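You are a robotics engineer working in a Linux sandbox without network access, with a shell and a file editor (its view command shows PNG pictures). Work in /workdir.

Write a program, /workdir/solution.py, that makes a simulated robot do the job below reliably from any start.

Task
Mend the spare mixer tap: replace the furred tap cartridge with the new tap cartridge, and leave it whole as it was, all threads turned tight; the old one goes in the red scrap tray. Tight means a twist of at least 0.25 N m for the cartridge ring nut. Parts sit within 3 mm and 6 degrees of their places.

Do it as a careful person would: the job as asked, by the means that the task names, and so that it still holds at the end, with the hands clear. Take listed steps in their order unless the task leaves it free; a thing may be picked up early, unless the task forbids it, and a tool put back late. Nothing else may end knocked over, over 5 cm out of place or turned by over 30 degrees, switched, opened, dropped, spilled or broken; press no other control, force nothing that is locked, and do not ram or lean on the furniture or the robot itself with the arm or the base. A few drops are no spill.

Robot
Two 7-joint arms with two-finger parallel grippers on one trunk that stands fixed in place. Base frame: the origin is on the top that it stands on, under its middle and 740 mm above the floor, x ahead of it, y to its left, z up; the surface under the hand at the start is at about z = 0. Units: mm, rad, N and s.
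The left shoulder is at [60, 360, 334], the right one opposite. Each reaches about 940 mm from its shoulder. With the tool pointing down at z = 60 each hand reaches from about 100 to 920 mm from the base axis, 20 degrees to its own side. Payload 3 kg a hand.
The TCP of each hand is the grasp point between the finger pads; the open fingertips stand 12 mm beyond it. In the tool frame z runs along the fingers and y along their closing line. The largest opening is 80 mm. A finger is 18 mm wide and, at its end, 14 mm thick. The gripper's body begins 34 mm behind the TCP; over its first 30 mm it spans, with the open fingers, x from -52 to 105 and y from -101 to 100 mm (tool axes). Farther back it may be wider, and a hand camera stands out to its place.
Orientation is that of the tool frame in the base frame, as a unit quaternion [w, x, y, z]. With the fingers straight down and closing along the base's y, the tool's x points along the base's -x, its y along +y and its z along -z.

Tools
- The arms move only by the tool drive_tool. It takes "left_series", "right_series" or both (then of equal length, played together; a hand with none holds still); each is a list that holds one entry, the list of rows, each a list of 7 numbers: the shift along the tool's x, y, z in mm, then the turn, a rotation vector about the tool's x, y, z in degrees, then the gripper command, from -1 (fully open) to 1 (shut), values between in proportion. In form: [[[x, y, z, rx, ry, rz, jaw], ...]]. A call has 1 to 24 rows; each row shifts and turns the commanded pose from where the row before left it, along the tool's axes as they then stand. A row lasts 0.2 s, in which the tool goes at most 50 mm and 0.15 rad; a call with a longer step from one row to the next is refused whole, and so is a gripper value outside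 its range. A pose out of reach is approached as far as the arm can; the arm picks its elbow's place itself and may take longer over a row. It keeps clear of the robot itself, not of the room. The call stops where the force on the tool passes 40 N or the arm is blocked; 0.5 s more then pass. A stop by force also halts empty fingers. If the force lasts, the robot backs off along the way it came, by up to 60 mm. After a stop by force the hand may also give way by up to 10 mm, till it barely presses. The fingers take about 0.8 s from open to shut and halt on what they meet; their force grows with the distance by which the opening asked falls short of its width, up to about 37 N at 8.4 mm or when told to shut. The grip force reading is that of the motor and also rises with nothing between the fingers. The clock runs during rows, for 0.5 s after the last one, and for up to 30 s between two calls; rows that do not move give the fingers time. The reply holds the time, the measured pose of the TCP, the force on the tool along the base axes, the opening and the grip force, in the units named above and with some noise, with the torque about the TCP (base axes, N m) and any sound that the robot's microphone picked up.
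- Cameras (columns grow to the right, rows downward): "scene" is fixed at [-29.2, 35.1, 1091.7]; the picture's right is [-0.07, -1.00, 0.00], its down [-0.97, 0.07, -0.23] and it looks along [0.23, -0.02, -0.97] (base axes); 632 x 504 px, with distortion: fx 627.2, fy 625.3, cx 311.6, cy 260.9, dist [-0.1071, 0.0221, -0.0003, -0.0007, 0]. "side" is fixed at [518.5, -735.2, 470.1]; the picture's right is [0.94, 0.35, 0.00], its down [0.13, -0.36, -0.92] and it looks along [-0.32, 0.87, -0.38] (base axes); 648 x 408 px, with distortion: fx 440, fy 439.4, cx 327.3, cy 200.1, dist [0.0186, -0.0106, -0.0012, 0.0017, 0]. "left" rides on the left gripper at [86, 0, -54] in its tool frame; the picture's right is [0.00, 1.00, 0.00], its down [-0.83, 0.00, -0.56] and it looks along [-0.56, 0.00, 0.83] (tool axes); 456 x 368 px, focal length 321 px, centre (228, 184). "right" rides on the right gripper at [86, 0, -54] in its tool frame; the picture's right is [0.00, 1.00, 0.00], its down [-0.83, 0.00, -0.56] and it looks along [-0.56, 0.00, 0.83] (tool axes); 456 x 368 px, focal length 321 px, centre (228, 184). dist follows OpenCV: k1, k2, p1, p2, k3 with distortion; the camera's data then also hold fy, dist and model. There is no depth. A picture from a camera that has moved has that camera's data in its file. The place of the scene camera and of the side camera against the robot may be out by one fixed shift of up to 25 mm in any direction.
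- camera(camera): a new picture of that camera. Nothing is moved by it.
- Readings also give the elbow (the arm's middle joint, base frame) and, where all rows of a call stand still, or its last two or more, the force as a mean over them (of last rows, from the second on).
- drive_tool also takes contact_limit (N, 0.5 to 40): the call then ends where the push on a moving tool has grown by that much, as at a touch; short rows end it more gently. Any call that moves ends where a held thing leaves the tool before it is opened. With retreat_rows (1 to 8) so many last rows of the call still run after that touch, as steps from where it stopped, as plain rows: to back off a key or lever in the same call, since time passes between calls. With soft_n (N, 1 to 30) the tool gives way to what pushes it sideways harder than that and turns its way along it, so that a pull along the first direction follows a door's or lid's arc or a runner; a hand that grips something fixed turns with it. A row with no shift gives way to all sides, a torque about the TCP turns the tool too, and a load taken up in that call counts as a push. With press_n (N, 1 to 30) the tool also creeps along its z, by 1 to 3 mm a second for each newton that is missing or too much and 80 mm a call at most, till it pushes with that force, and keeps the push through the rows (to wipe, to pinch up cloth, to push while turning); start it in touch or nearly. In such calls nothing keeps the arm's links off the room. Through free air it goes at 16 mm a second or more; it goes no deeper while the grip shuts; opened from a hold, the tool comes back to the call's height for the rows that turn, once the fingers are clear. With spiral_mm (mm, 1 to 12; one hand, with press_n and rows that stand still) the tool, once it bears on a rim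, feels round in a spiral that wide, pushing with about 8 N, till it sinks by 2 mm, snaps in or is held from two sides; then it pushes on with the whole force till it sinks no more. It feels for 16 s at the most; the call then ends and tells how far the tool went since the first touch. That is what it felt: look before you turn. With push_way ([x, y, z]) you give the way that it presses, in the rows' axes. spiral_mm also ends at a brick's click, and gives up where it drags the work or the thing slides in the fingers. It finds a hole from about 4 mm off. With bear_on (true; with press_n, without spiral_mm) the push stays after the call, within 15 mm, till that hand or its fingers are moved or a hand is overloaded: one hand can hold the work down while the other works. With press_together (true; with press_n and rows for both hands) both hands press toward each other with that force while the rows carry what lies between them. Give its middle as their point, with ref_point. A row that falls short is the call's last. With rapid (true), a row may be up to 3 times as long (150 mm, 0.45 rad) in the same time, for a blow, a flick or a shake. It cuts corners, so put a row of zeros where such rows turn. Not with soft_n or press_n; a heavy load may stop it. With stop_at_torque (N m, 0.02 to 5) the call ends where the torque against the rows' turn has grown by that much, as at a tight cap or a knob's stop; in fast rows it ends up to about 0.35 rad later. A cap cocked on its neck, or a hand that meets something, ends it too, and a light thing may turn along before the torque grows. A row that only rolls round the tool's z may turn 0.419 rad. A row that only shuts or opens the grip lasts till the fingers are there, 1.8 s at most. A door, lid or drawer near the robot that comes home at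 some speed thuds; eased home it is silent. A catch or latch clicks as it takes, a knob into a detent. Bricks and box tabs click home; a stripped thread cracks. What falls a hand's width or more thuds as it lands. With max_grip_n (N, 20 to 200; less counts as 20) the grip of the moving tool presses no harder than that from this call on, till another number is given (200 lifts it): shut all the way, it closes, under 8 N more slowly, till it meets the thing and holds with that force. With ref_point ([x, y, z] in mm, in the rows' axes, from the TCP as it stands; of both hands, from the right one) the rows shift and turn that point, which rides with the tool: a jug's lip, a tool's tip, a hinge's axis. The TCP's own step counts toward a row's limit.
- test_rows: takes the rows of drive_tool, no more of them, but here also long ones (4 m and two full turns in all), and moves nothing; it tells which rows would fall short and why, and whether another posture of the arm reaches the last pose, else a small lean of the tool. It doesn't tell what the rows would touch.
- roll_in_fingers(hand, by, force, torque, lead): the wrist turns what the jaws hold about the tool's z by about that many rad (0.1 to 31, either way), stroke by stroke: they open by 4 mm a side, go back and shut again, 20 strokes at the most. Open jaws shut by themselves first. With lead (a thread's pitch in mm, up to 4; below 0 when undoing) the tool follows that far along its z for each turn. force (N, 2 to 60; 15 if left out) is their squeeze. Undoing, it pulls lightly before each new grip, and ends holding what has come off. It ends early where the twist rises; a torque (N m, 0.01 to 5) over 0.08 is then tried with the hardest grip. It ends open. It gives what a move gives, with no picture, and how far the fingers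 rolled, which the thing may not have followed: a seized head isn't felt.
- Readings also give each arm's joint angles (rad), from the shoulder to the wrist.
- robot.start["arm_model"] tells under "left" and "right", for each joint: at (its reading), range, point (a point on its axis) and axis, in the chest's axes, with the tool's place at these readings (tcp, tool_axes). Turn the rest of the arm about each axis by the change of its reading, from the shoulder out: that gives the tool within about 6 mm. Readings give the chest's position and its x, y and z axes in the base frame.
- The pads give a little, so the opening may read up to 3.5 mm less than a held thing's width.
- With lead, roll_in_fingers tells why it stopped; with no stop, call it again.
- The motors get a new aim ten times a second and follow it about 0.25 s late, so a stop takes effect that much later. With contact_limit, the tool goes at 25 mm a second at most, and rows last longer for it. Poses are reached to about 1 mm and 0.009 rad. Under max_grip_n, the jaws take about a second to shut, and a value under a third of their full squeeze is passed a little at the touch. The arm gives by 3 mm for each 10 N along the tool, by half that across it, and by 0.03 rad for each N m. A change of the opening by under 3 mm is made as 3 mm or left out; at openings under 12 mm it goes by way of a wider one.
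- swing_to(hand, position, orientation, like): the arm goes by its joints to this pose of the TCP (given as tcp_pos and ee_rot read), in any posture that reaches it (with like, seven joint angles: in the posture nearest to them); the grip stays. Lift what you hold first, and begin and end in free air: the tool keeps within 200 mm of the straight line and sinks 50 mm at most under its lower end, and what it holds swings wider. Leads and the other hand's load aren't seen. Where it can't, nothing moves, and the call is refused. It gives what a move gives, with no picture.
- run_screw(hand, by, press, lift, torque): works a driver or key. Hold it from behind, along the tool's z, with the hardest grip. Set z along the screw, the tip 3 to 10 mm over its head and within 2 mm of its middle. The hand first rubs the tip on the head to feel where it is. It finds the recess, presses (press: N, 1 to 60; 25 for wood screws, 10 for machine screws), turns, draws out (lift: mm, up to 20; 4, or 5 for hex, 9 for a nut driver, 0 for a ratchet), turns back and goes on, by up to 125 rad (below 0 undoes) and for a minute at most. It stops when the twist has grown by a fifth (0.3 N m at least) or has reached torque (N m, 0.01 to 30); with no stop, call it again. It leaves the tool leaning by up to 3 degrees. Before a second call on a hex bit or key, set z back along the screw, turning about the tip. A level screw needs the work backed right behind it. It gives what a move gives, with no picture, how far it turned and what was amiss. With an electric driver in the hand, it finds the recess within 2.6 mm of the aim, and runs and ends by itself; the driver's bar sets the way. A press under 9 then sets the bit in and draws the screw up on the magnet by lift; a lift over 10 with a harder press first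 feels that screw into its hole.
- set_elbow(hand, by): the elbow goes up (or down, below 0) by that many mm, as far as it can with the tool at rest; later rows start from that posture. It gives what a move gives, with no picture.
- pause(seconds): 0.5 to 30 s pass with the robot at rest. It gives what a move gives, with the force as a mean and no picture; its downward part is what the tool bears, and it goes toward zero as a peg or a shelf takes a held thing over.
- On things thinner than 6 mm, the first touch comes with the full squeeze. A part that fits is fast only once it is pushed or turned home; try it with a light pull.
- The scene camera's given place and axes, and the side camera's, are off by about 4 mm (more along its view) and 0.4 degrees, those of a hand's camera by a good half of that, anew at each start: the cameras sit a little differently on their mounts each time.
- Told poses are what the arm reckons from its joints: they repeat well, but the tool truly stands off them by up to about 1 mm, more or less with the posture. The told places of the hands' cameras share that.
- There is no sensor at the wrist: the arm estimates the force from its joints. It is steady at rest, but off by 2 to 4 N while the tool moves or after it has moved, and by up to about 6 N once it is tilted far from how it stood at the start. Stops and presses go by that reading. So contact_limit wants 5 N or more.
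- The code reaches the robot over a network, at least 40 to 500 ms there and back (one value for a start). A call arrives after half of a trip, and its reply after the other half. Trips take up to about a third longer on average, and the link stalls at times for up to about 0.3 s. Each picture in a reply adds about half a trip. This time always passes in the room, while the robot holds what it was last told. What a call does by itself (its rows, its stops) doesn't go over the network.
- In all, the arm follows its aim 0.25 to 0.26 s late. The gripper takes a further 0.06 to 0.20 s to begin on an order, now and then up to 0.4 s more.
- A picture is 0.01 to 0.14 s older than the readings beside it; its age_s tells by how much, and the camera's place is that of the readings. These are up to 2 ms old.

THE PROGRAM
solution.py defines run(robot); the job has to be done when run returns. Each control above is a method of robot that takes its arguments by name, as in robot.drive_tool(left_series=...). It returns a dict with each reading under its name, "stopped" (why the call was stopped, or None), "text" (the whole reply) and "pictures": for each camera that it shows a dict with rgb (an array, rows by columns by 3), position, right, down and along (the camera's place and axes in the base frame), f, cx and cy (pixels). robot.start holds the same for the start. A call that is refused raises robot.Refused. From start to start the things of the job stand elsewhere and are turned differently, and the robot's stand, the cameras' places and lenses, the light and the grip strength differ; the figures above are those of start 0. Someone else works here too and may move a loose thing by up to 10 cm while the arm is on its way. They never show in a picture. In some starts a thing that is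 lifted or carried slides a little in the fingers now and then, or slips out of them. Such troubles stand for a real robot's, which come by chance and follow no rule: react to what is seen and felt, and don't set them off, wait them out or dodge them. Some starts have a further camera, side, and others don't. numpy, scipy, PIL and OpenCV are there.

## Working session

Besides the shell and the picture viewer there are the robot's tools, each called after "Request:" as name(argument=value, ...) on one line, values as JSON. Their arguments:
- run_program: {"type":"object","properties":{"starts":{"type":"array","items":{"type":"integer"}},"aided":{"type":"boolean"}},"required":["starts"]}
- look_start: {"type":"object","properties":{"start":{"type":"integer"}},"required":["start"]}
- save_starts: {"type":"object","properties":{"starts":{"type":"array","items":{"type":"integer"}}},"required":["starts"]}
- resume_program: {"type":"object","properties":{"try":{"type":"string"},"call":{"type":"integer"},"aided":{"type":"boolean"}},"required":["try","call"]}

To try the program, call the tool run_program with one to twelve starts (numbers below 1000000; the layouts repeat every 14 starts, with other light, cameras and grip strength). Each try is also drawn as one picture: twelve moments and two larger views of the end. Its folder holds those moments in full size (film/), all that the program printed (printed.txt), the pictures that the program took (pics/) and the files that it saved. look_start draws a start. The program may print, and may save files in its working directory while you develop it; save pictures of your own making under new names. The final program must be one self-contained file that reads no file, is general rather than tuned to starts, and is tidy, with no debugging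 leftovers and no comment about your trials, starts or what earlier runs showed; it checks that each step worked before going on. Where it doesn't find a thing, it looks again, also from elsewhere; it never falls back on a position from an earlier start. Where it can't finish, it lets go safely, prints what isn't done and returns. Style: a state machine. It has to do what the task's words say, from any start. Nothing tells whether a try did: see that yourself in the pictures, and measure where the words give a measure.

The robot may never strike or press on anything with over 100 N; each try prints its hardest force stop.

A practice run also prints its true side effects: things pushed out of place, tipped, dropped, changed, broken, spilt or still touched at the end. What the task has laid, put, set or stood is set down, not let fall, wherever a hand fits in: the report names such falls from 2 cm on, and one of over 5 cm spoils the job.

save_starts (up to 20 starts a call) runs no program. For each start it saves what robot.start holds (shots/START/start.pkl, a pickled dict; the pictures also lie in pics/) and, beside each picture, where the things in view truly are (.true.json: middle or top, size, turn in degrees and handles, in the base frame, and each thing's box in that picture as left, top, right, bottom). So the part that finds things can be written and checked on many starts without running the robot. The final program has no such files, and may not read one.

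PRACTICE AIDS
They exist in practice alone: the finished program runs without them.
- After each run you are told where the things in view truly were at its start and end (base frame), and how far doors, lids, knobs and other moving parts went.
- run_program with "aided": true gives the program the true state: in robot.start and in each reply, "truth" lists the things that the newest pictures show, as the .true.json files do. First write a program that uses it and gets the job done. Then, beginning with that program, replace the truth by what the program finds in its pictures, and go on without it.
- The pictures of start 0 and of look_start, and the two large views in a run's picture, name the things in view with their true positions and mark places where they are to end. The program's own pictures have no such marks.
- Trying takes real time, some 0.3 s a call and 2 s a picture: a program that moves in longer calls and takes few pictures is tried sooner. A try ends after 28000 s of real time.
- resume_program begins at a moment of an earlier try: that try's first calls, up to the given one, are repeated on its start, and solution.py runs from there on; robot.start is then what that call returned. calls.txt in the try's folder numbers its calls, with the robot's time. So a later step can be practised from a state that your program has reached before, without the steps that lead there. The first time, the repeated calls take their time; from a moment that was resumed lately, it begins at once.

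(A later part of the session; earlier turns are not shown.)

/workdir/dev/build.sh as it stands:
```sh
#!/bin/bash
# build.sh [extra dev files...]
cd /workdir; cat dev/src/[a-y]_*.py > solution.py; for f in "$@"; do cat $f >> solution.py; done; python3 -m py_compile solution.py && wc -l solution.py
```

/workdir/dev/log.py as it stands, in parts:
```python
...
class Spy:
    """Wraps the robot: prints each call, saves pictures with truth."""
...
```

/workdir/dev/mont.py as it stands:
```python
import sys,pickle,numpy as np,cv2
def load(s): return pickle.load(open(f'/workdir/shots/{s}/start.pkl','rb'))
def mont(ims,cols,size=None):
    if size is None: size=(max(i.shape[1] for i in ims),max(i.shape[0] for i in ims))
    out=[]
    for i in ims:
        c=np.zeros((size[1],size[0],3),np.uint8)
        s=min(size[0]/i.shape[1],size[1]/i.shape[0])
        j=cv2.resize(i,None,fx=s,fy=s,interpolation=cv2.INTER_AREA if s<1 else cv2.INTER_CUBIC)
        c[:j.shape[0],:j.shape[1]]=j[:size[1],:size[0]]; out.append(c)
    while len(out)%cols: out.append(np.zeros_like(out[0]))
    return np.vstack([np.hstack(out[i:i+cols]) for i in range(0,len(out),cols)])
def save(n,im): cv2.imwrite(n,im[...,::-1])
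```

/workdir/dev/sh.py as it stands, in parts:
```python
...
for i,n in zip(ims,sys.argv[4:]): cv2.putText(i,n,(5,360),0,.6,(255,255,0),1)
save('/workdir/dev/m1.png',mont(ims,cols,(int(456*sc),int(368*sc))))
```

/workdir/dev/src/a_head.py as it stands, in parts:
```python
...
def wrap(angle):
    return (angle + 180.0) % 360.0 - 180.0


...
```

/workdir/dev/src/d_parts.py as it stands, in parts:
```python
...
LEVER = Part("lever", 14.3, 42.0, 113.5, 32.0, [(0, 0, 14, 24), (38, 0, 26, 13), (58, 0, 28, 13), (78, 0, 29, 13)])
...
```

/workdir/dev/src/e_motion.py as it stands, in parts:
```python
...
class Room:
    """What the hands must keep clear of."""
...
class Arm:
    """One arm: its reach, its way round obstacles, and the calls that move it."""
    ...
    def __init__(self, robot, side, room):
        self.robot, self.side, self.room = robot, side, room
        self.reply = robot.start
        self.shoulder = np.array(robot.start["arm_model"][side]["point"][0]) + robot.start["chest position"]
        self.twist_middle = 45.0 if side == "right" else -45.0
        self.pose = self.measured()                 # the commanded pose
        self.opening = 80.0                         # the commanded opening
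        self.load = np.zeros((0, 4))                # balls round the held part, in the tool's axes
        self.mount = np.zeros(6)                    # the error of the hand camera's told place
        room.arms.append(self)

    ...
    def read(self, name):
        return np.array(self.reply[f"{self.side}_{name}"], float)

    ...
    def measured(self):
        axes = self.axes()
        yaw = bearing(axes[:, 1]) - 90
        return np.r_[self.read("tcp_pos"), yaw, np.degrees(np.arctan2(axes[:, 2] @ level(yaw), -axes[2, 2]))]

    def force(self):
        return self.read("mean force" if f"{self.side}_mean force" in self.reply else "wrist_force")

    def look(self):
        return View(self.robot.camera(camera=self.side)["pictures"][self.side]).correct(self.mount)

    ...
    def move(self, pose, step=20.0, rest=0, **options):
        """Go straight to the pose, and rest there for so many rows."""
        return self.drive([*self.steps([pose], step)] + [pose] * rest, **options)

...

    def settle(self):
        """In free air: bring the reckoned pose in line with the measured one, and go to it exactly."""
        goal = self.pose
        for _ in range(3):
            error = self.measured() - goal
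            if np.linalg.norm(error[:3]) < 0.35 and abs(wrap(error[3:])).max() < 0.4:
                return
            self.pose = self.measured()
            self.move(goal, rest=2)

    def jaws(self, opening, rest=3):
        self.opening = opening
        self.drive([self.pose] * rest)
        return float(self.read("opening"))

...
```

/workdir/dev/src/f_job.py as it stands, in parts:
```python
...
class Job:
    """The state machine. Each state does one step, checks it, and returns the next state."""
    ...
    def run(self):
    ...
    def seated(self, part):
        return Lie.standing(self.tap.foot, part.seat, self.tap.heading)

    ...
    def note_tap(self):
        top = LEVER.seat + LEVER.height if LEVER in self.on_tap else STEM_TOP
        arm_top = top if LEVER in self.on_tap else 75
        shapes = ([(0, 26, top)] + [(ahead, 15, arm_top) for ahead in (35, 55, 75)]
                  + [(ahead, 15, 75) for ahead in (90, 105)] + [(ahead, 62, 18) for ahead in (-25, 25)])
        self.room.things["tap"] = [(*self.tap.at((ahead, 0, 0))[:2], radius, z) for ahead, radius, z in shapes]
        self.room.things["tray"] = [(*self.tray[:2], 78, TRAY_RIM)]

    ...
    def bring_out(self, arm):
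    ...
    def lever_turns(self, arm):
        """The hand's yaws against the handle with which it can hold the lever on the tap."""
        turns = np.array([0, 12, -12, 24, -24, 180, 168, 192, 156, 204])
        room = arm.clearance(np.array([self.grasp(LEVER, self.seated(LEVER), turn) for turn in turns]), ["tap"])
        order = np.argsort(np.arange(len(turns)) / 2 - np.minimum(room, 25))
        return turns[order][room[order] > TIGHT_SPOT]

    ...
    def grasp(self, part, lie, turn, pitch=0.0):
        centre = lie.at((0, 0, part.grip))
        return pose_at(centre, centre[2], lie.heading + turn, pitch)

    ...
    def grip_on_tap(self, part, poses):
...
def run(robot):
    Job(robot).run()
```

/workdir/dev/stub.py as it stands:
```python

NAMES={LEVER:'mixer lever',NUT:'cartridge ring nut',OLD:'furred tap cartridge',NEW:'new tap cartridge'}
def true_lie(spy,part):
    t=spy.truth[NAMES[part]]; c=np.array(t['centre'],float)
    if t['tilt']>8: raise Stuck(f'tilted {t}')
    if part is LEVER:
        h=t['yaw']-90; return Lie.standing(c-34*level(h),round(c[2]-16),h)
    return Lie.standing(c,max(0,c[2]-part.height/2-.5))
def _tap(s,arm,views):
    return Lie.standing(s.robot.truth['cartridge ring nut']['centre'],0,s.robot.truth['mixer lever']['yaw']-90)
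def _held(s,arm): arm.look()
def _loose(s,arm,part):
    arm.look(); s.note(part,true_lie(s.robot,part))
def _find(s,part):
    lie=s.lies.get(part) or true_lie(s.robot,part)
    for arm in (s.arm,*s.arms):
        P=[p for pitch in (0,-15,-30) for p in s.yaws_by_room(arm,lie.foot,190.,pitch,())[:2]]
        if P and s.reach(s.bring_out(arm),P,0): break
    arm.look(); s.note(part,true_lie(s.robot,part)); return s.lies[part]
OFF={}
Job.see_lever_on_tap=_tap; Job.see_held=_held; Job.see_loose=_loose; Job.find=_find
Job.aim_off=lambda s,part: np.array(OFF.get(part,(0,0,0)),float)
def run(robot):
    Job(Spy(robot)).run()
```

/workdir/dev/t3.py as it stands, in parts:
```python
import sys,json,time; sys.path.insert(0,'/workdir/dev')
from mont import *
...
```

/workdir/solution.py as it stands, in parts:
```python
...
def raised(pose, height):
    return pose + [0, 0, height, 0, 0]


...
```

```bash
cd /workdir; cat > dev/lg.py <<'E'
import pickle,glob,cv2,numpy as np,sys
sys.path.insert(0,'/workdir/dev')
from mont import mont,save
def recs(run):
    d=glob.glob(f'/workdir/runs/{run}*')[0] if not run.startswith('/') else run
    out=[]
    try: f=open(d+'/log.pkl','rb')
    except FileNotFoundError: return out
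    while True:
        try: r=pickle.load(f)
        except EOFError: break
        r['pic']['rgb']=cv2.imdecode(r['pic']['rgb'],1)[...,::-1].copy(); r['run']=d.split('/')[-1]; out.append(r)
    return out
def show(rs,cols,sc,out='/workdir/dev/m1.png'):
    ims=[]
    for r in rs:
        i=r.get('im',r['pic']['rgb']); i=cv2.rotate(i,cv2.ROTATE_180) if r['cam'] in('left','right') else i.copy()
        cv2.putText(i,f"{r['run'][:3]}:{r['n']} {r['stack'][1]} {r.get('note','')}",(5,i.shape[0]-8),0,.55*i.shape[1]/456,(255,255,0),1); ims.append(i)
    save(out,mont(ims,cols,(int(456*sc),int(368*sc))))
if __name__=='__main__':
    rs=recs(sys.argv[1]); ns=[int(a) for a in sys.argv[4:]]
    show([r for r in rs if not ns or r['n'] in ns],int(sys.argv[2]),float(sys.argv[3]))
E
python3 dev/lg.py 019 5 0.8; head -45 runs/019*/printed.txt | cut -c1-130 | tail -36
```

```text
  9 swing r t18 [ 467.2 -124.5  429.8] 30.0 -0.1 F[-1.9 -1.1 -0.1] Mz-0.09 o79.9 g0 q3 0.0  
  11 drive r t21 [263.2 261.8 234.5] 71.6 -0.3 F[-1.5  0.2 -0.4] Mz-0.08 o79.9 g0 q3 0.4  
  12 drive r t22 [264.5 262.3 235.6] 72.2 0.3 F[-2.4 -1.8 -0.9] Mz-0.09 o79.9 g0 q3 0.4  
  13 drive r t24 [264.6 262.1 234.7] 71.7 -0.1 F[-1.5 -1.1 -0.6] Mz0.0 o79.9 g0 q3 0.4  
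  14 drive r t25 [263.7 262.6 234.8] 71.7 -0.1 F[-1.6  0.1 -1.3] Mz-0.01 o79.9 g0 q3 0.4  
  15 pic right ['measure_tap', 'run'] new ta [171, -5, 34] -99 0 | cartri [260, 240, 96] 180 0 | mixer  [260, 274, 129] 180 0
  17 drive r t26 [259.6 240.4 225.1] 46.7 0.0 F[-2.3 -0.2 -2.7] Mz-0.14 o79.9 g0 q3 0.3  
  18 pic right ['measure_tap', 'run'] new ta [171, -5, 34] -99 0 | cartri [260, 240, 96] 180 0 | mixer  [260, 274, 129] 180 0
  20 drive r t31 [259.4 239.9 225.2] -172.9 0.0 F[-1.2  0.1  0.7] Mz-0.14 o79.9 g0 q3 0.7  
  21 set_e r t32 [259.3 240.1 225.2] -173.2 0.0 F[-3.1 -0.7 -0.3] Mz-0.08 o79.9 g0 q3 0.4  
  22 pic right ['measure_tap', 'run'] new ta [171, -5, 34] -99 0 | cartri [260, 240, 96] 180 0 | mixer  [260, 274, 129] 180 0
  24 drive r t33 [259.3 240.3 165.9] -173.2 -0.1 F[-0.7 -0.2  0.1] Mz-0.07 o79.9 g0 q3 0.4  
  25 pic right ['measure_tap', 'run'] new ta [171, -5, 34] -99 0 | cartri [260, 240, 96] 180 0 | mixer  [260, 274, 129] 180 0
  27 drive r t35 [259.9 239.7 165.2] 116.4 0.2 F[ 1.3 -2.2 -2.8] Mz0.01 o79.9 g0 q3 0.2  
  28 pic right ['measure_tap', 'run'] new ta [171, -5, 34] -99 0 | cartri [260, 240, 96] 180 0 | mixer  [260, 274, 129] 180 0
  30 drive r t38 [259.1 240.  165.1] 46.7 0.0 F[-0.6 -1.1 -2. ] Mz-0.04 o79.9 g0 q3 -0.0  
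  31 pic right ['measure_tap', 'run'] new ta [171, -5, 34] -99 0 | cartri [260, 240, 96] 180 0 | mixer  [260, 274, 129] 180 0
state lever_off
  32 drive r t40 [260.  239.8 165.1] 46.7 0.0 F[ 0.1 -0.6 -0.5] Mz-0.07 o68.0 g0 q3 -0.0  
  34 drive r t41 [259.6 240.1 173.3] 90.2 0.1 F[-0.2 -1.3 -0.1] Mz-0.04 o68.0 g0 q3 0.1  
  35 drive r t42 [259.5 239.9 172.9] 90.0 0.1 F[-0.3 -1.4  0.6] Mz-0.01 o68.0 g0 q3 0.1  
  36 drive r t44 [260.5 239.4 172.9] 90.0 0.1 F[-1.  -2.8 -1.1] Mz-0.01 o68.0 g0 q3 0.1  
  37 drive r t45 [259.9 240.9 172. ] 90.0 0.1 F[-1.2 -1.7 -2.1] Mz0.09 o68.0 g0 q3 0.1  
  38 pic right ['grip_on_tap', 'lever_off'] new ta [171, -5, 34] -99 0 | cartri [260, 240, 96] 180 0 | mixer  [260, 274, 129] 180 
  39 drive r t48 [259.8 240.4 127.2] 90.0 0.1 F[-0.7 -0.2  0.1] Mz0.14 o68.0 g0 q3 0.1  
  40 drive r t49 [259.9 240.8 128.1] 90.0 -0.4 F[-2.6 -0.4 -0.6] Mz0.01 o68.0 g0 q3 0.1  
  41 drive r t50 [260.2 239.3 128.2] 90.0 0.1 F[-1.1 -1.7  0.8] Mz-0.11 o68.0 g0 q3 0.1  
  42 drive r t51 [260.6 240.2 126.6] 90.0 0.1 F[-1.6 -1.   0.3] Mz-0.09 o68.0 g0 q3 0.1  
  43 pic right ['grip_on_tap', 'lever_off'] new ta [171, -5, 34] -99 0 | cartri [260, 240, 96] 180 0 | mixer  [260, 274, 129] 180 
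  44 drive r t53 [260.1 240.2 126.6] 90.0 0.2 F[-1.3 -0.7 -0.2] Mz-0.08 o42.1 g34 q3 0.1  
  45 pic right ['grip_on_tap', 'lever_off'] new ta [171, -5, 34] -99 0 | cartri [260, 240, 96] 180 0 | mixer  [260, 274, 129] 180 
  46 drive r t56 [260.5 239.6 153.9] 90.0 0.0 F[-2.2 -1.6 -1.9] Mz-0.41 o41.4 g33 q3 0.1  ['heard: pop']
  47 pic right ['_held', 'pull_off'] new ta [171, -5, 34] -99 0 | cartri [260, 240, 96] 180 0 | mixer  [261, 273, 143] 179 1 | fur
  49 drive r t58 [319.3  49.8 155. ] 76.0 0.2 F[-0.4  0.2  0.4] Mz-0.16 o18.0 g0 q3 0.0 stopped in row 9 (right hand): the held th
lever_off: stopped in row 9 (right hand): the held thing left the tool; the commanded pose is now the measured one
  50 drive r t60 [319.6  49.7 155. ] 76.0 0.2 F[-0.2 -0.1  1. ] Mz-0.18 o79.9 g0 q3 0.0  
```

View /workdir/dev/m1.png

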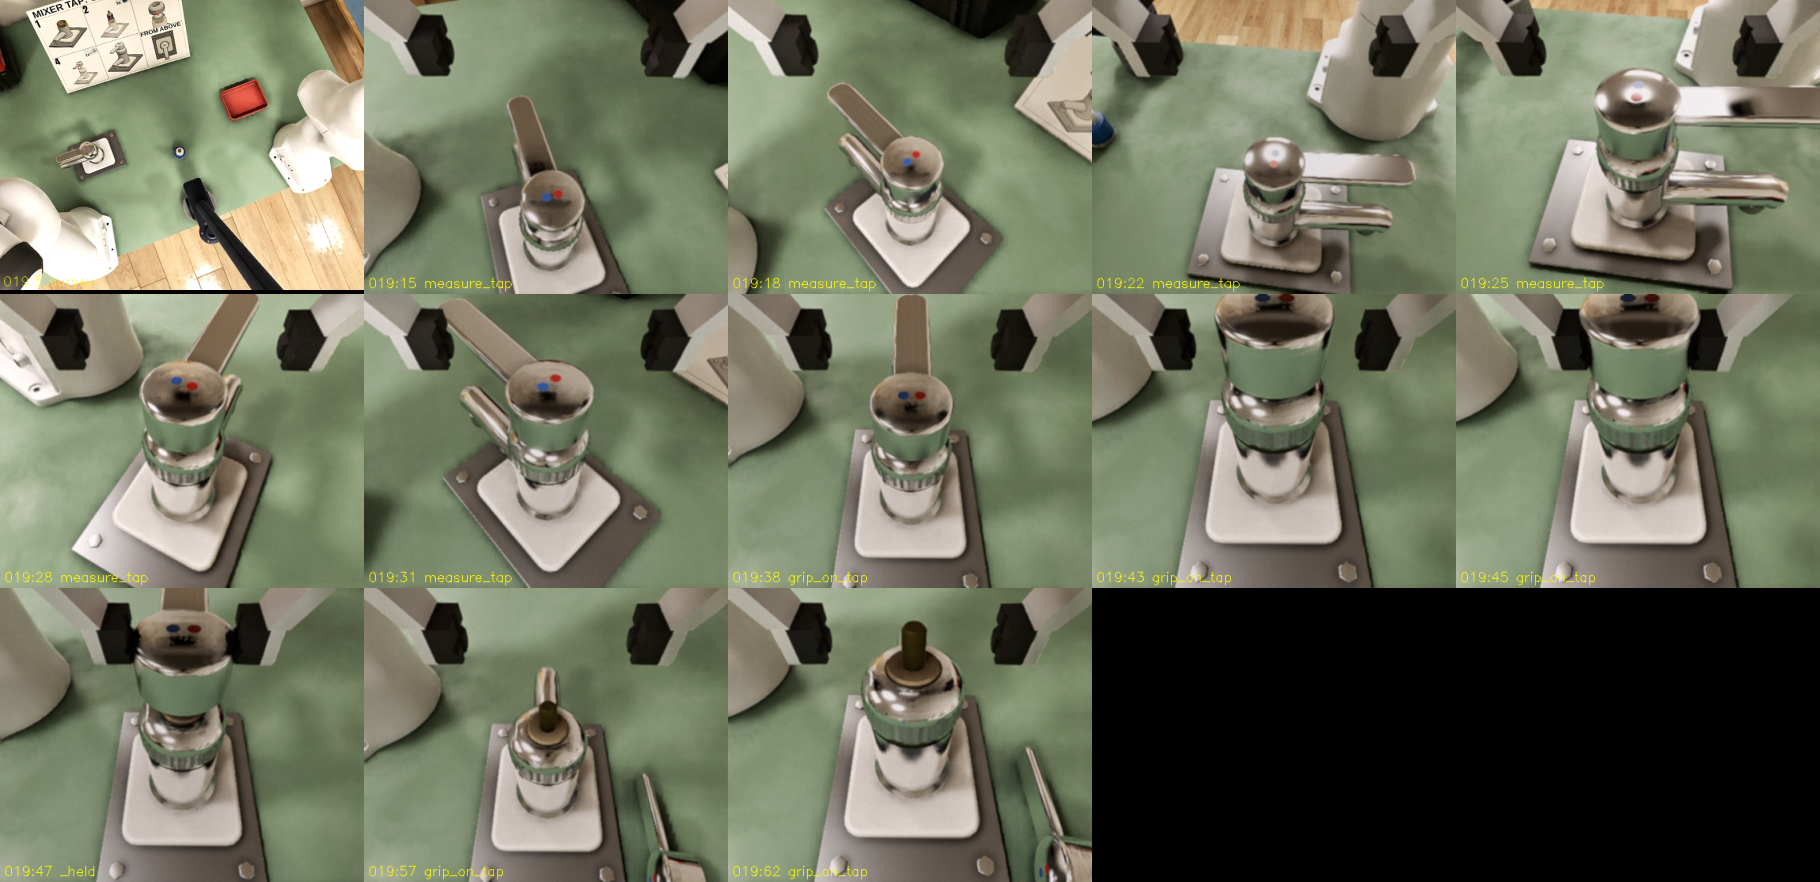

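```bash
cd /workdir; cat > dev/x1.py <<'E'
def run(robot):
    r=Spy(robot); room=Room(); R=Arm(r,'right',room); R.opening=0
    for i in range(10):
        R.move(raised(R.pose,2.),rest=2)
        if i>2: R.look()
E
python3 - <<'E'
f='/workdir/dev/src/e_motion.py'; s=open(f).read()
E
dev/build.sh dev/log.py dev/x1.py; python3 - <<'E'
s=open('/workdir/solution.py').read()
s=s.replace('np.array(robot.start["arm_model"][side]["point"][0]) + robot.start["chest position"]','np.array([60,360 if side=="left" else -360,334.])')
open('/workdir/solution.py','w').write(s)
E
```

```text
1034 solution.py
```

Request:
resume_program(try="019_start14", call=44, aided=true)

```text
start 14: the program ran to its end; ended at 65 s after 17 calls; force stops 0; side effects: mixer lever is still touched; picture: runs/020_start14/film.png
truly, at the start (base frame, mm): new tap cartridge middle [171.0, -5.0, 34.0], turned -99.0 degrees; cartridge ring nut middle [260.0, 240.0, 96.0], turned 180.0 degrees; mixer lever middle [260.0, 274.0, 129.0], turned 180.0 degrees; scrap dish top [255.0, -260.0, 4.0], turned -90.0 degrees; leaflet middle [572.0, 45.0, 133.0], turned -94.0 degrees; hobby tool box lid middle [684.0, 590.0, 167.0], turned to -0.0 degrees (shut 0.0, open 105.0); hobby tool box middle [685.0, 590.0, 62.0], turned -90.0 degrees
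truly, at the end (base frame, mm): new tap cartridge middle [171.0, -5.0, 34.0], turned -99.0 degrees; cartridge ring nut middle [260.0, 240.0, 96.0], turned 180.0 degrees; mixer lever middle [261.0, 273.0, 144.0], turned 179.0 degrees; furred tap cartridge middle [260.0, 240.0, 95.0], turned 180.0 degrees; scrap dish top [255.0, -260.0, 4.0], turned -90.0 degrees; leaflet middle [572.0, 45.0, 133.0], turned -94.0 degrees
truly, parts that move: hobby tool box lid turns from 0 (shut) to 105 (open) degrees: -0 at the start, -0 to -0 on the way, -0 at the end
  1 drive r t54 [260.1 240.  126.8] 90.0 0.0 F[-0.2  1.  -5.4] Mz-0.08 o42.1 g34 q3 0.1  
  2 drive r t56 [260.1 240.  126.8] 90.0 0.0 F[  0.3   2.5 -10.3] Mz-0.09 o42.1 g34 q3 0.1  
  3 drive r t57 [260.2 240.  133.5] 90.0 0.2 F[-2.9 -0.7 -1. ] Mz-0.27 o41.8 g33 q3 0.1  ['heard: pop']
  4 drive r t58 [260.1 240.1 134.7] 90.0 0.0 F[-2.1  1.3 -2.1] Mz-0.25 o41.8 g32 q3 0.1  
  5 pic right ['run', '<module>'] new ta [171, -5, 34] -99 0 | cartri [260, 240, 96] 180 0 | mixer  [261, 273, 131] 179 0
  6 drive r t59 [260.3 240.1 136.7] 90.0 0.0 F[-0.1 -0.6 -1.2] Mz-0.22 o41.8 g33 q3 0.1  
  7 pic right ['run', '<module>'] new ta [171, -5, 34] -99 0 | cartri [260, 240, 96] 180 0 | mixer  [261, 273, 133] 179 0
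  8 drive r t60 [260.2 240.1 139.1] 90.0 0.0 F[-0.7  0.3 -3.2] Mz-0.32 o41.8 g33 q3 0.1  
  9 pic right ['run', '<module>'] new ta [171, -5, 34] -99 0 | cartri [260, 240, 96] 180 0 | mixer  [261, 273, 136] 179 0 | furred [260, 240, 95] 180 0
  10 drive r t62 [260.2 240.  140.5] 90.0 0.0 F[-3.5 -0.7 -3.4] Mz-0.28 o41.8 g33 q3 0.1  
  11 pic right ['run', '<module>'] new ta [171, -5, 34] -99 0 | cartri [260, 240, 96] 180 0 | mixer  [261, 273, 137] 179 0 | furred [260, 240, 95] 180 0
  12 drive r t63 [260.2 239.9 142.9] 90.0 0.0 F[-2.5 -0.1 -0.6] Mz-0.25 o41.8 g32 q3 0.1  
  13 pic right ['run', '<module>'] new ta [171, -5, 34] -99 0 | cartri [260, 240, 96] 180 0 | mixer  [261, 273, 140] 179 0 | furred [260, 240, 95] 180 0
  14 drive r t64 [260.  239.8 144.7] 90.0 0.0 F[-1.7 -1.  -2. ] Mz-0.36 o41.8 g33 q3 0.1  
  15 pic right ['run', '<module>'] new ta [171, -5, 34] -99 0 | cartri [260, 240, 96] 180 0 | mixer  [261, 273, 141] 179 0 | furred [260, 240, 95] 180 0
  16 drive r t65 [260.2 239.7 146.9] 90.0 0.0 F[-1.1 -1.4 -3.5] Mz-0.25 o41.8 g33 q3 0.1  
  17 pic right ['run', '<module>'] new ta [171, -5, 34] -99 0 | cartri [260, 240, 96] 180 0 | mixer  [261, 273, 144] 179 0 | furred [260, 240, 95] 180 0
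```

```bash
cd /workdir; python3 - <<'E'
f='dev/src/e_motion.py'; s=open(f).read()
a=s.index('    def settle'); b=s.index('    def jaws')
s=s[:a]+'''    def settle(self):
        """In free air: if the reckoned pose has drifted from the measured one, go to it anew."""
        goal = self.pose
        for _ in range(2):
            error = self.measured() - goal
            if np.linalg.norm(error[:3]) > 1.1 or abs(wrap(error[3:])).max() > 0.9:
                self.pose = self.measured()
                self.move(goal, rest=1)

'''+s[b:]
s=s.replace('np.array(robot.start["arm_model"][side]["point"][0]) + robot.start["chest position"]','np.array([60.0, 360.0 if side == "left" else -360.0, 334.0])')
open(f,'w').write(s)
E
cat > dev/x1.py <<'E'
def quick_tap(s):
    s.tap=_tap(s,None,None); s.note_tap(); s.bring_out(s.arm); return s.lever_off
def lever_test(s):
    arm=s.arm; spy=s.robot
    s.grip_on_tap(LEVER,[s.grasp(LEVER,s.seated(LEVER),t) for t in s.lever_turns(arm)])
    z0=arm.measured()[2]; out=f"g{arm.read('gripper_force')} o{arm.read('opening')} z{z0} :"
    for i in range(16):
        arm.move(raised(arm.pose,1.),rest=2)
        out+=f" {arm.measured()[2]-z0:.1f}/{-arm.force()[2]:.0f}"
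        if 'pop' in arm.reply['text']: out+='POP'; break
    arm.move(raised(arm.pose,1.),rest=2)
    spy.camera(camera='right'); print(out, 'slid',round(arm.measured()[2]-z0-(spy.truth['mixer lever']['centre'][2]-129.3),1),'o',arm.read('opening'))
Job.measure_tap=quick_tap; Job.lever_off=lever_test; Arm.look=lambda s:None
def run(robot):
    Job(Spy(robot,False)).run()
E
dev/build.sh dev/log.py dev/stub.py dev/x1.py
```

```text
1067 solution.py
```

Request:
run_program(starts=[14,15,16,17,18,19,20,21], aided=true)

```text
start 14: the program ran to its end; ended at 36 s after 20 calls; force stops 0; side effects: mixer lever is still touched; picture: runs/021_start14/film.png
truly, at the start (base frame, mm): new tap cartridge middle [171.0, -5.0, 34.0], turned -99.0 degrees; cartridge ring nut middle [260.0, 240.0, 96.0], turned 180.0 degrees; mixer lever middle [260.0, 274.0, 129.0], turned 180.0 degrees; scrap dish top [255.0, -260.0, 4.0], turned -90.0 degrees; leaflet middle [572.0, 45.0, 133.0], turned -94.0 degrees; hobby tool box lid middle [684.0, 590.0, 167.0], turned to -0.0 degrees (shut 0.0, open 105.0); hobby tool box middle [685.0, 590.0, 62.0], turned -90.0 degrees
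truly, at the end (base frame, mm): new tap cartridge middle [171.0, -5.0, 34.0], turned -99.0 degrees; cartridge ring nut middle [260.0, 240.0, 96.0], turned 180.0 degrees; mixer lever middle [260.0, 273.0, 134.0], turned 180.0 degrees; scrap dish top [255.0, -260.0, 4.0], turned -90.0 degrees; leaflet middle [572.0, 45.0, 133.0], turned -94.0 degrees
truly, parts that move: hobby tool box lid turns from 0 (shut) to 105 (open) degrees: -0 at the start, -0 to -0 on the way, -0 at the end
state survey
state quick_tap
state lever_test
g34.7 o42.1 z128.0 : 0.0/2 0.0/7 0.0/10 3.4/3POP slid -0.2 o 42.1

start 15: the program ran to its end; ended at 8 s after 5 calls; force stops 2, the hardest at 171 N; side effects: none; picture: runs/021_start15/film.png
truly, at the start (base frame, mm): new tap cartridge middle [250.0, 476.0, 34.0], turned -90.0 degrees; cartridge ring nut middle [354.0, 339.0, 96.0], turned 135.0 degrees; mixer lever middle [377.0, 363.0, 129.0], turned 135.0 degrees; scrap dish top [162.0, 190.0, 4.0], turned 37.0 degrees; leaflet middle [380.0, 26.0, 133.0], turned -134.0 degrees
truly, at the end (base frame, mm): new tap cartridge middle [250.0, 476.0, 34.0], turned -90.0 degrees; cartridge ring nut middle [354.0, 339.0, 96.0], turned 135.0 degrees; mixer lever middle [377.0, 363.0, 129.0], turned 135.0 degrees; scrap dish top [162.0, 190.0, 4.0], turned 37.0 degrees; third socket switch middle [356.0, -434.0, 287.0], turned to -7.0 degrees (shut -7.0, open 7.0); fourth socket switch middle [335.0, -455.0, 287.0], turned to 7.0 degrees (shut -7.0, open 7.0); leaflet middle [380.0, 26.0, 133.0], turned -134.0 degrees
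truly, parts that move: third socket switch turns from -7 (shut) to 7 (open) degrees: -7 at the start, -7 to -7 on the way, -7 at the end; fourth socket switch turns from -7 (shut) to 7 (open) degrees: 7 at the start, 7 to 7 on the way, 7 at the end
state survey
survey: the right arm cannot swing round
state survey
survey: the right arm cannot swing round
Not done: survey keeps failing

start 16: the program ran to its end; ended at 52 s after 32 calls; force stops 0; side effects: mixer lever is still touched; picture: runs/021_start16/film.png
truly, at the start (base frame, mm): new tap cartridge middle [336.0, 303.0, 34.0], turned -82.0 degrees; cartridge ring nut middle [210.0, 290.0, 96.0], turned 180.0 degrees; mixer lever middle [210.0, 324.0, 129.0], turned 180.0 degrees; scrap dish top [205.0, -210.0, 4.0], turned -90.0 degrees; hobby tool box lid middle [634.0, 640.0, 167.0], turned to -0.0 degrees (shut 0.0, open 105.0); leaflet middle [547.0, 103.0, 133.0], turned -82.0 degrees; hobby tool box middle [635.0, 640.0, 62.0], turned -90.0 degrees
truly, at the end (base frame, mm): new tap cartridge middle [336.0, 303.0, 34.0], turned -82.0 degrees; cartridge ring nut middle [210.0, 290.0, 96.0], turned 180.0 degrees; mixer lever middle [210.0, 323.0, 145.0], turned 180.0 degrees; furred tap cartridge middle [210.0, 290.0, 95.0], turned 180.0 degrees; scrap dish top [205.0, -210.0, 4.0], turned -90.0 degrees; leaflet middle [547.0, 103.0, 133.0], turned -82.0 degrees
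truly, parts that move: hobby tool box lid turns from 0 (shut) to 105 (open) degrees: -0 at the start, -0 to -0 on the way, -0 at the end
state survey
state quick_tap
state lever_test
g29.2 o42.2 z128.2 : 0.6/1 1.2/0 2.0/1 3.5/1 4.2/1 6.0/1 6.7/2 6.8/3 8.8/1 9.5/2 10.7/1 11.4/1 12.7/1 13.4/2 14.7/2 15.4/2 slid 0.5 o 42.2

start 17: the program ran to its end; ended at 44 s after 20 calls; force stops 0; side effects: mixer lever is still touched; picture: runs/021_start17/film.png
truly, at the start (base frame, mm): new tap cartridge middle [148.0, 132.0, 34.0], turned -26.0 degrees; cartridge ring nut middle [210.0, 290.0, 96.0], turned -180.0 degrees; mixer lever middle [210.0, 324.0, 129.0], turned -180.0 degrees; scrap dish top [205.0, -210.0, 4.0], turned -90.0 degrees; leaflet middle [515.0, 194.0, 133.0], turned -78.0 degrees; hobby tool box lid middle [634.0, 640.0, 167.0], turned to -0.0 degrees (shut 0.0, open 105.0); third socket switch middle [759.0, -255.0, 287.0], turned to -7.0 degrees (shut -7.0, open 7.0); fourth socket switch middle [759.0, -285.0, 287.0], turned to 7.0 degrees (shut -7.0, open 7.0)
truly, at the end (base frame, mm): new tap cartridge middle [148.0, 132.0, 34.0], turned -26.0 degrees; cartridge ring nut middle [210.0, 290.0, 96.0], turned -180.0 degrees; mixer lever middle [210.0, 324.0, 134.0], turned 180.0 degrees; furred tap cartridge middle [210.0, 290.0, 95.0], turned -180.0 degrees; scrap dish top [205.0, -210.0, 4.0], turned -90.0 degrees; leaflet middle [515.0, 194.0, 133.0], turned -78.0 degrees
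truly, parts that move: hobby tool box lid turns from 0 (shut) to 105 (open) degrees: -0 at the start, -0 to -0 on the way, -0 at the end; third socket switch turns from -7 (shut) to 7 (open) degrees: -7 at the start, -7 to -7 on the way, -7 at the end; fourth socket switch turns from -7 (shut) to 7 (open) degrees: 7 at the start, 7 to 7 on the way, 7 at the end
state survey
state quick_tap
state lever_test
g37.6 o42.0 z127.7 : 0.0/-1 0.0/4 0.0/8 4.3/1POP slid 0.2 o 42.0

start 18: the program ran to its end; ended at 36 s after 20 calls; force stops 0; side effects: mixer lever is still touched; picture: runs/021_start18/film.png
truly, at the start (base frame, mm): new tap cartridge middle [216.0, 175.0, 34.0], turned -125.0 degrees; cartridge ring nut middle [210.0, 290.0, 96.0], turned 180.0 degrees; mixer lever middle [210.0, 324.0, 129.0], turned 180.0 degrees; scrap dish top [205.0, -210.0, 4.0], turned -90.0 degrees; leaflet middle [576.0, 159.0, 133.0], turned -79.0 degrees; hobby tool box lid middle [634.0, 640.0, 167.0], turned to -0.0 degrees (shut 0.0, open 105.0); third socket switch middle [758.0, -255.0, 287.0], turned to -7.0 degrees (shut -7.0, open 7.0); fourth socket switch middle [758.0, -285.0, 287.0], turned to 7.0 degrees (shut -7.0, open 7.0)
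truly, at the end (base frame, mm): new tap cartridge middle [216.0, 175.0, 34.0], turned -125.0 degrees; cartridge ring nut middle [210.0, 290.0, 96.0], turned 180.0 degrees; mixer lever middle [210.0, 324.0, 134.0], turned 180.0 degrees; furred tap cartridge middle [210.0, 290.0, 95.0], turned 180.0 degrees; scrap dish top [205.0, -210.0, 4.0], turned -90.0 degrees; leaflet middle [576.0, 159.0, 133.0], turned -79.0 degrees
truly, parts that move: hobby tool box lid turns from 0 (shut) to 105 (open) degrees: -0 at the start, -0 to -0 on the way, -0 at the end; third socket switch turns from -7 (shut) to 7 (open) degrees: -7 at the start, -7 to -7 on the way, -7 at the end; fourth socket switch turns from -7 (shut) to 7 (open) degrees: 7 at the start, 7 to 7 on the way, 7 at the end
state survey
state quick_tap
state lever_test
g38.2 o42.0 z127.7 : 0.0/1 0.0/6 0.0/9 3.4/1POP slid -0.1 o 42.0

start 19: the program ran to its end; ended at 37 s after 21 calls; force stops 0; side effects: mixer lever is still touched; picture: runs/021_start19/film.png
truly, at the start (base frame, mm): new tap cartridge middle [128.0, 31.0, 34.0], turned 96.0 degrees; cartridge ring nut middle [260.0, 240.0, 96.0], turned 180.0 degrees; mixer lever middle [260.0, 274.0, 129.0], turned 180.0 degrees; scrap dish top [255.0, -260.0, 4.0], turned -90.0 degrees; hobby tool box lid middle [684.0, 590.0, 167.0], turned to -0.0 degrees (shut 0.0, open 105.0); leaflet middle [632.0, 127.0, 133.0], turned -105.0 degrees; hobby tool box middle [685.0, 590.0, 62.0], turned -90.0 degrees
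truly, at the end (base frame, mm): new tap cartridge middle [128.0, 31.0, 34.0], turned 96.0 degrees; cartridge ring nut middle [260.0, 240.0, 96.0], turned 180.0 degrees; mixer lever middle [261.0, 273.0, 135.0], turned 180.0 degrees; furred tap cartridge middle [260.0, 240.0, 95.0], turned 180.0 degrees; scrap dish top [255.0, -260.0, 4.0], turned -90.0 degrees; leaflet middle [632.0, 127.0, 133.0], turned -105.0 degrees
truly, parts that move: hobby tool box lid turns from 0 (shut) to 105 (open) degrees: -0 at the start, -0 to -0 on the way, -0 at the end
state survey
state quick_tap
state lever_test
g39.0 o42.0 z127.8 : 0.0/-1 0.1/1 0.1/3 0.1/5 5.1/1POP slid -0.1 o 42.0

start 20: the program ran to its end; ended at 37 s after 21 calls; force stops 0; side effects: mixer lever is still touched; picture: runs/021_start20/film.png
truly, at the start (base frame, mm): new tap cartridge middle [193.0, -54.0, 34.0], turned -52.0 degrees; cartridge ring nut middle [260.0, 140.0, 96.0], turned 180.0 degrees; mixer lever middle [260.0, 174.0, 129.0], turned 180.0 degrees; scrap dish top [255.0, -360.0, 4.0], turned -90.0 degrees; leaflet middle [564.0, 36.0, 133.0], turned -98.0 degrees; hobby tool box lid middle [684.0, 490.0, 167.0], turned to -0.0 degrees (shut 0.0, open 105.0)
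truly, at the end (base frame, mm): new tap cartridge middle [193.0, -54.0, 34.0], turned -52.0 degrees; cartridge ring nut middle [260.0, 140.0, 96.0], turned 180.0 degrees; mixer lever middle [260.0, 174.0, 134.0], turned 180.0 degrees; furred tap cartridge middle [260.0, 140.0, 95.0], turned 180.0 degrees; scrap dish top [255.0, -360.0, 4.0], turned -90.0 degrees; leaflet middle [564.0, 36.0, 133.0], turned -98.0 degrees
truly, parts that move: hobby tool box lid turns from 0 (shut) to 105 (open) degrees: -0 at the start, -0 to -0 on the way, -0 at the end
state survey
state quick_tap
state lever_test
g31.9 o42.1 z128.0 : 0.0/1 0.0/7 0.1/10 6.3/3POP slid -0.1 o 42.1

start 21: the program ran to its end; ended at 39 s after 24 calls; force stops 0; side effects: mixer lever is still touched; picture: runs/021_start21/film.png
truly, at the start (base frame, mm): new tap cartridge middle [103.0, 79.0, 34.0], turned 28.0 degrees; cartridge ring nut middle [260.0, 140.0, 96.0], turned -180.0 degrees; mixer lever middle [260.0, 174.0, 129.0], turned -180.0 degrees; scrap dish top [255.0, -360.0, 4.0], turned -90.0 degrees; hobby tool box lid middle [684.0, 490.0, 167.0], turned to -0.0 degrees (shut 0.0, open 105.0); leaflet middle [553.0, -47.0, 133.0], turned -87.0 degrees; hobby tool box middle [685.0, 490.0, 62.0], turned -90.0 degrees
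truly, at the end (base frame, mm): new tap cartridge middle [103.0, 79.0, 34.0], turned 28.0 degrees; cartridge ring nut middle [260.0, 140.0, 96.0], turned -180.0 degrees; mixer lever middle [260.0, 174.0, 137.0], turned -180.0 degrees; furred tap cartridge middle [260.0, 140.0, 95.0], turned 180.0 degrees; scrap dish top [255.0, -360.0, 4.0], turned -90.0 degrees; leaflet middle [553.0, -47.0, 133.0], turned -87.0 degrees
truly, parts that move: hobby tool box lid turns from 0 (shut) to 105 (open) degrees: -0 at the start, -0 to -0 on the way, -0 at the end; fourth socket switch turns from -7 (shut) to 7 (open) degrees: 7 at the start, 7 to 7 on the way, 7 at the end; third socket switch turns from -7 (shut) to 7 (open) degrees: -7 at the start, -7 to -7 on the way, -7 at the end
state survey
state quick_tap
state lever_test
g42.2 o42.0 z128.4 : 0.0/-1 0.0/2 0.0/5 0.0/9 0.0/12 0.0/15 7.8/-1POP slid 0.1 o 42.0
```

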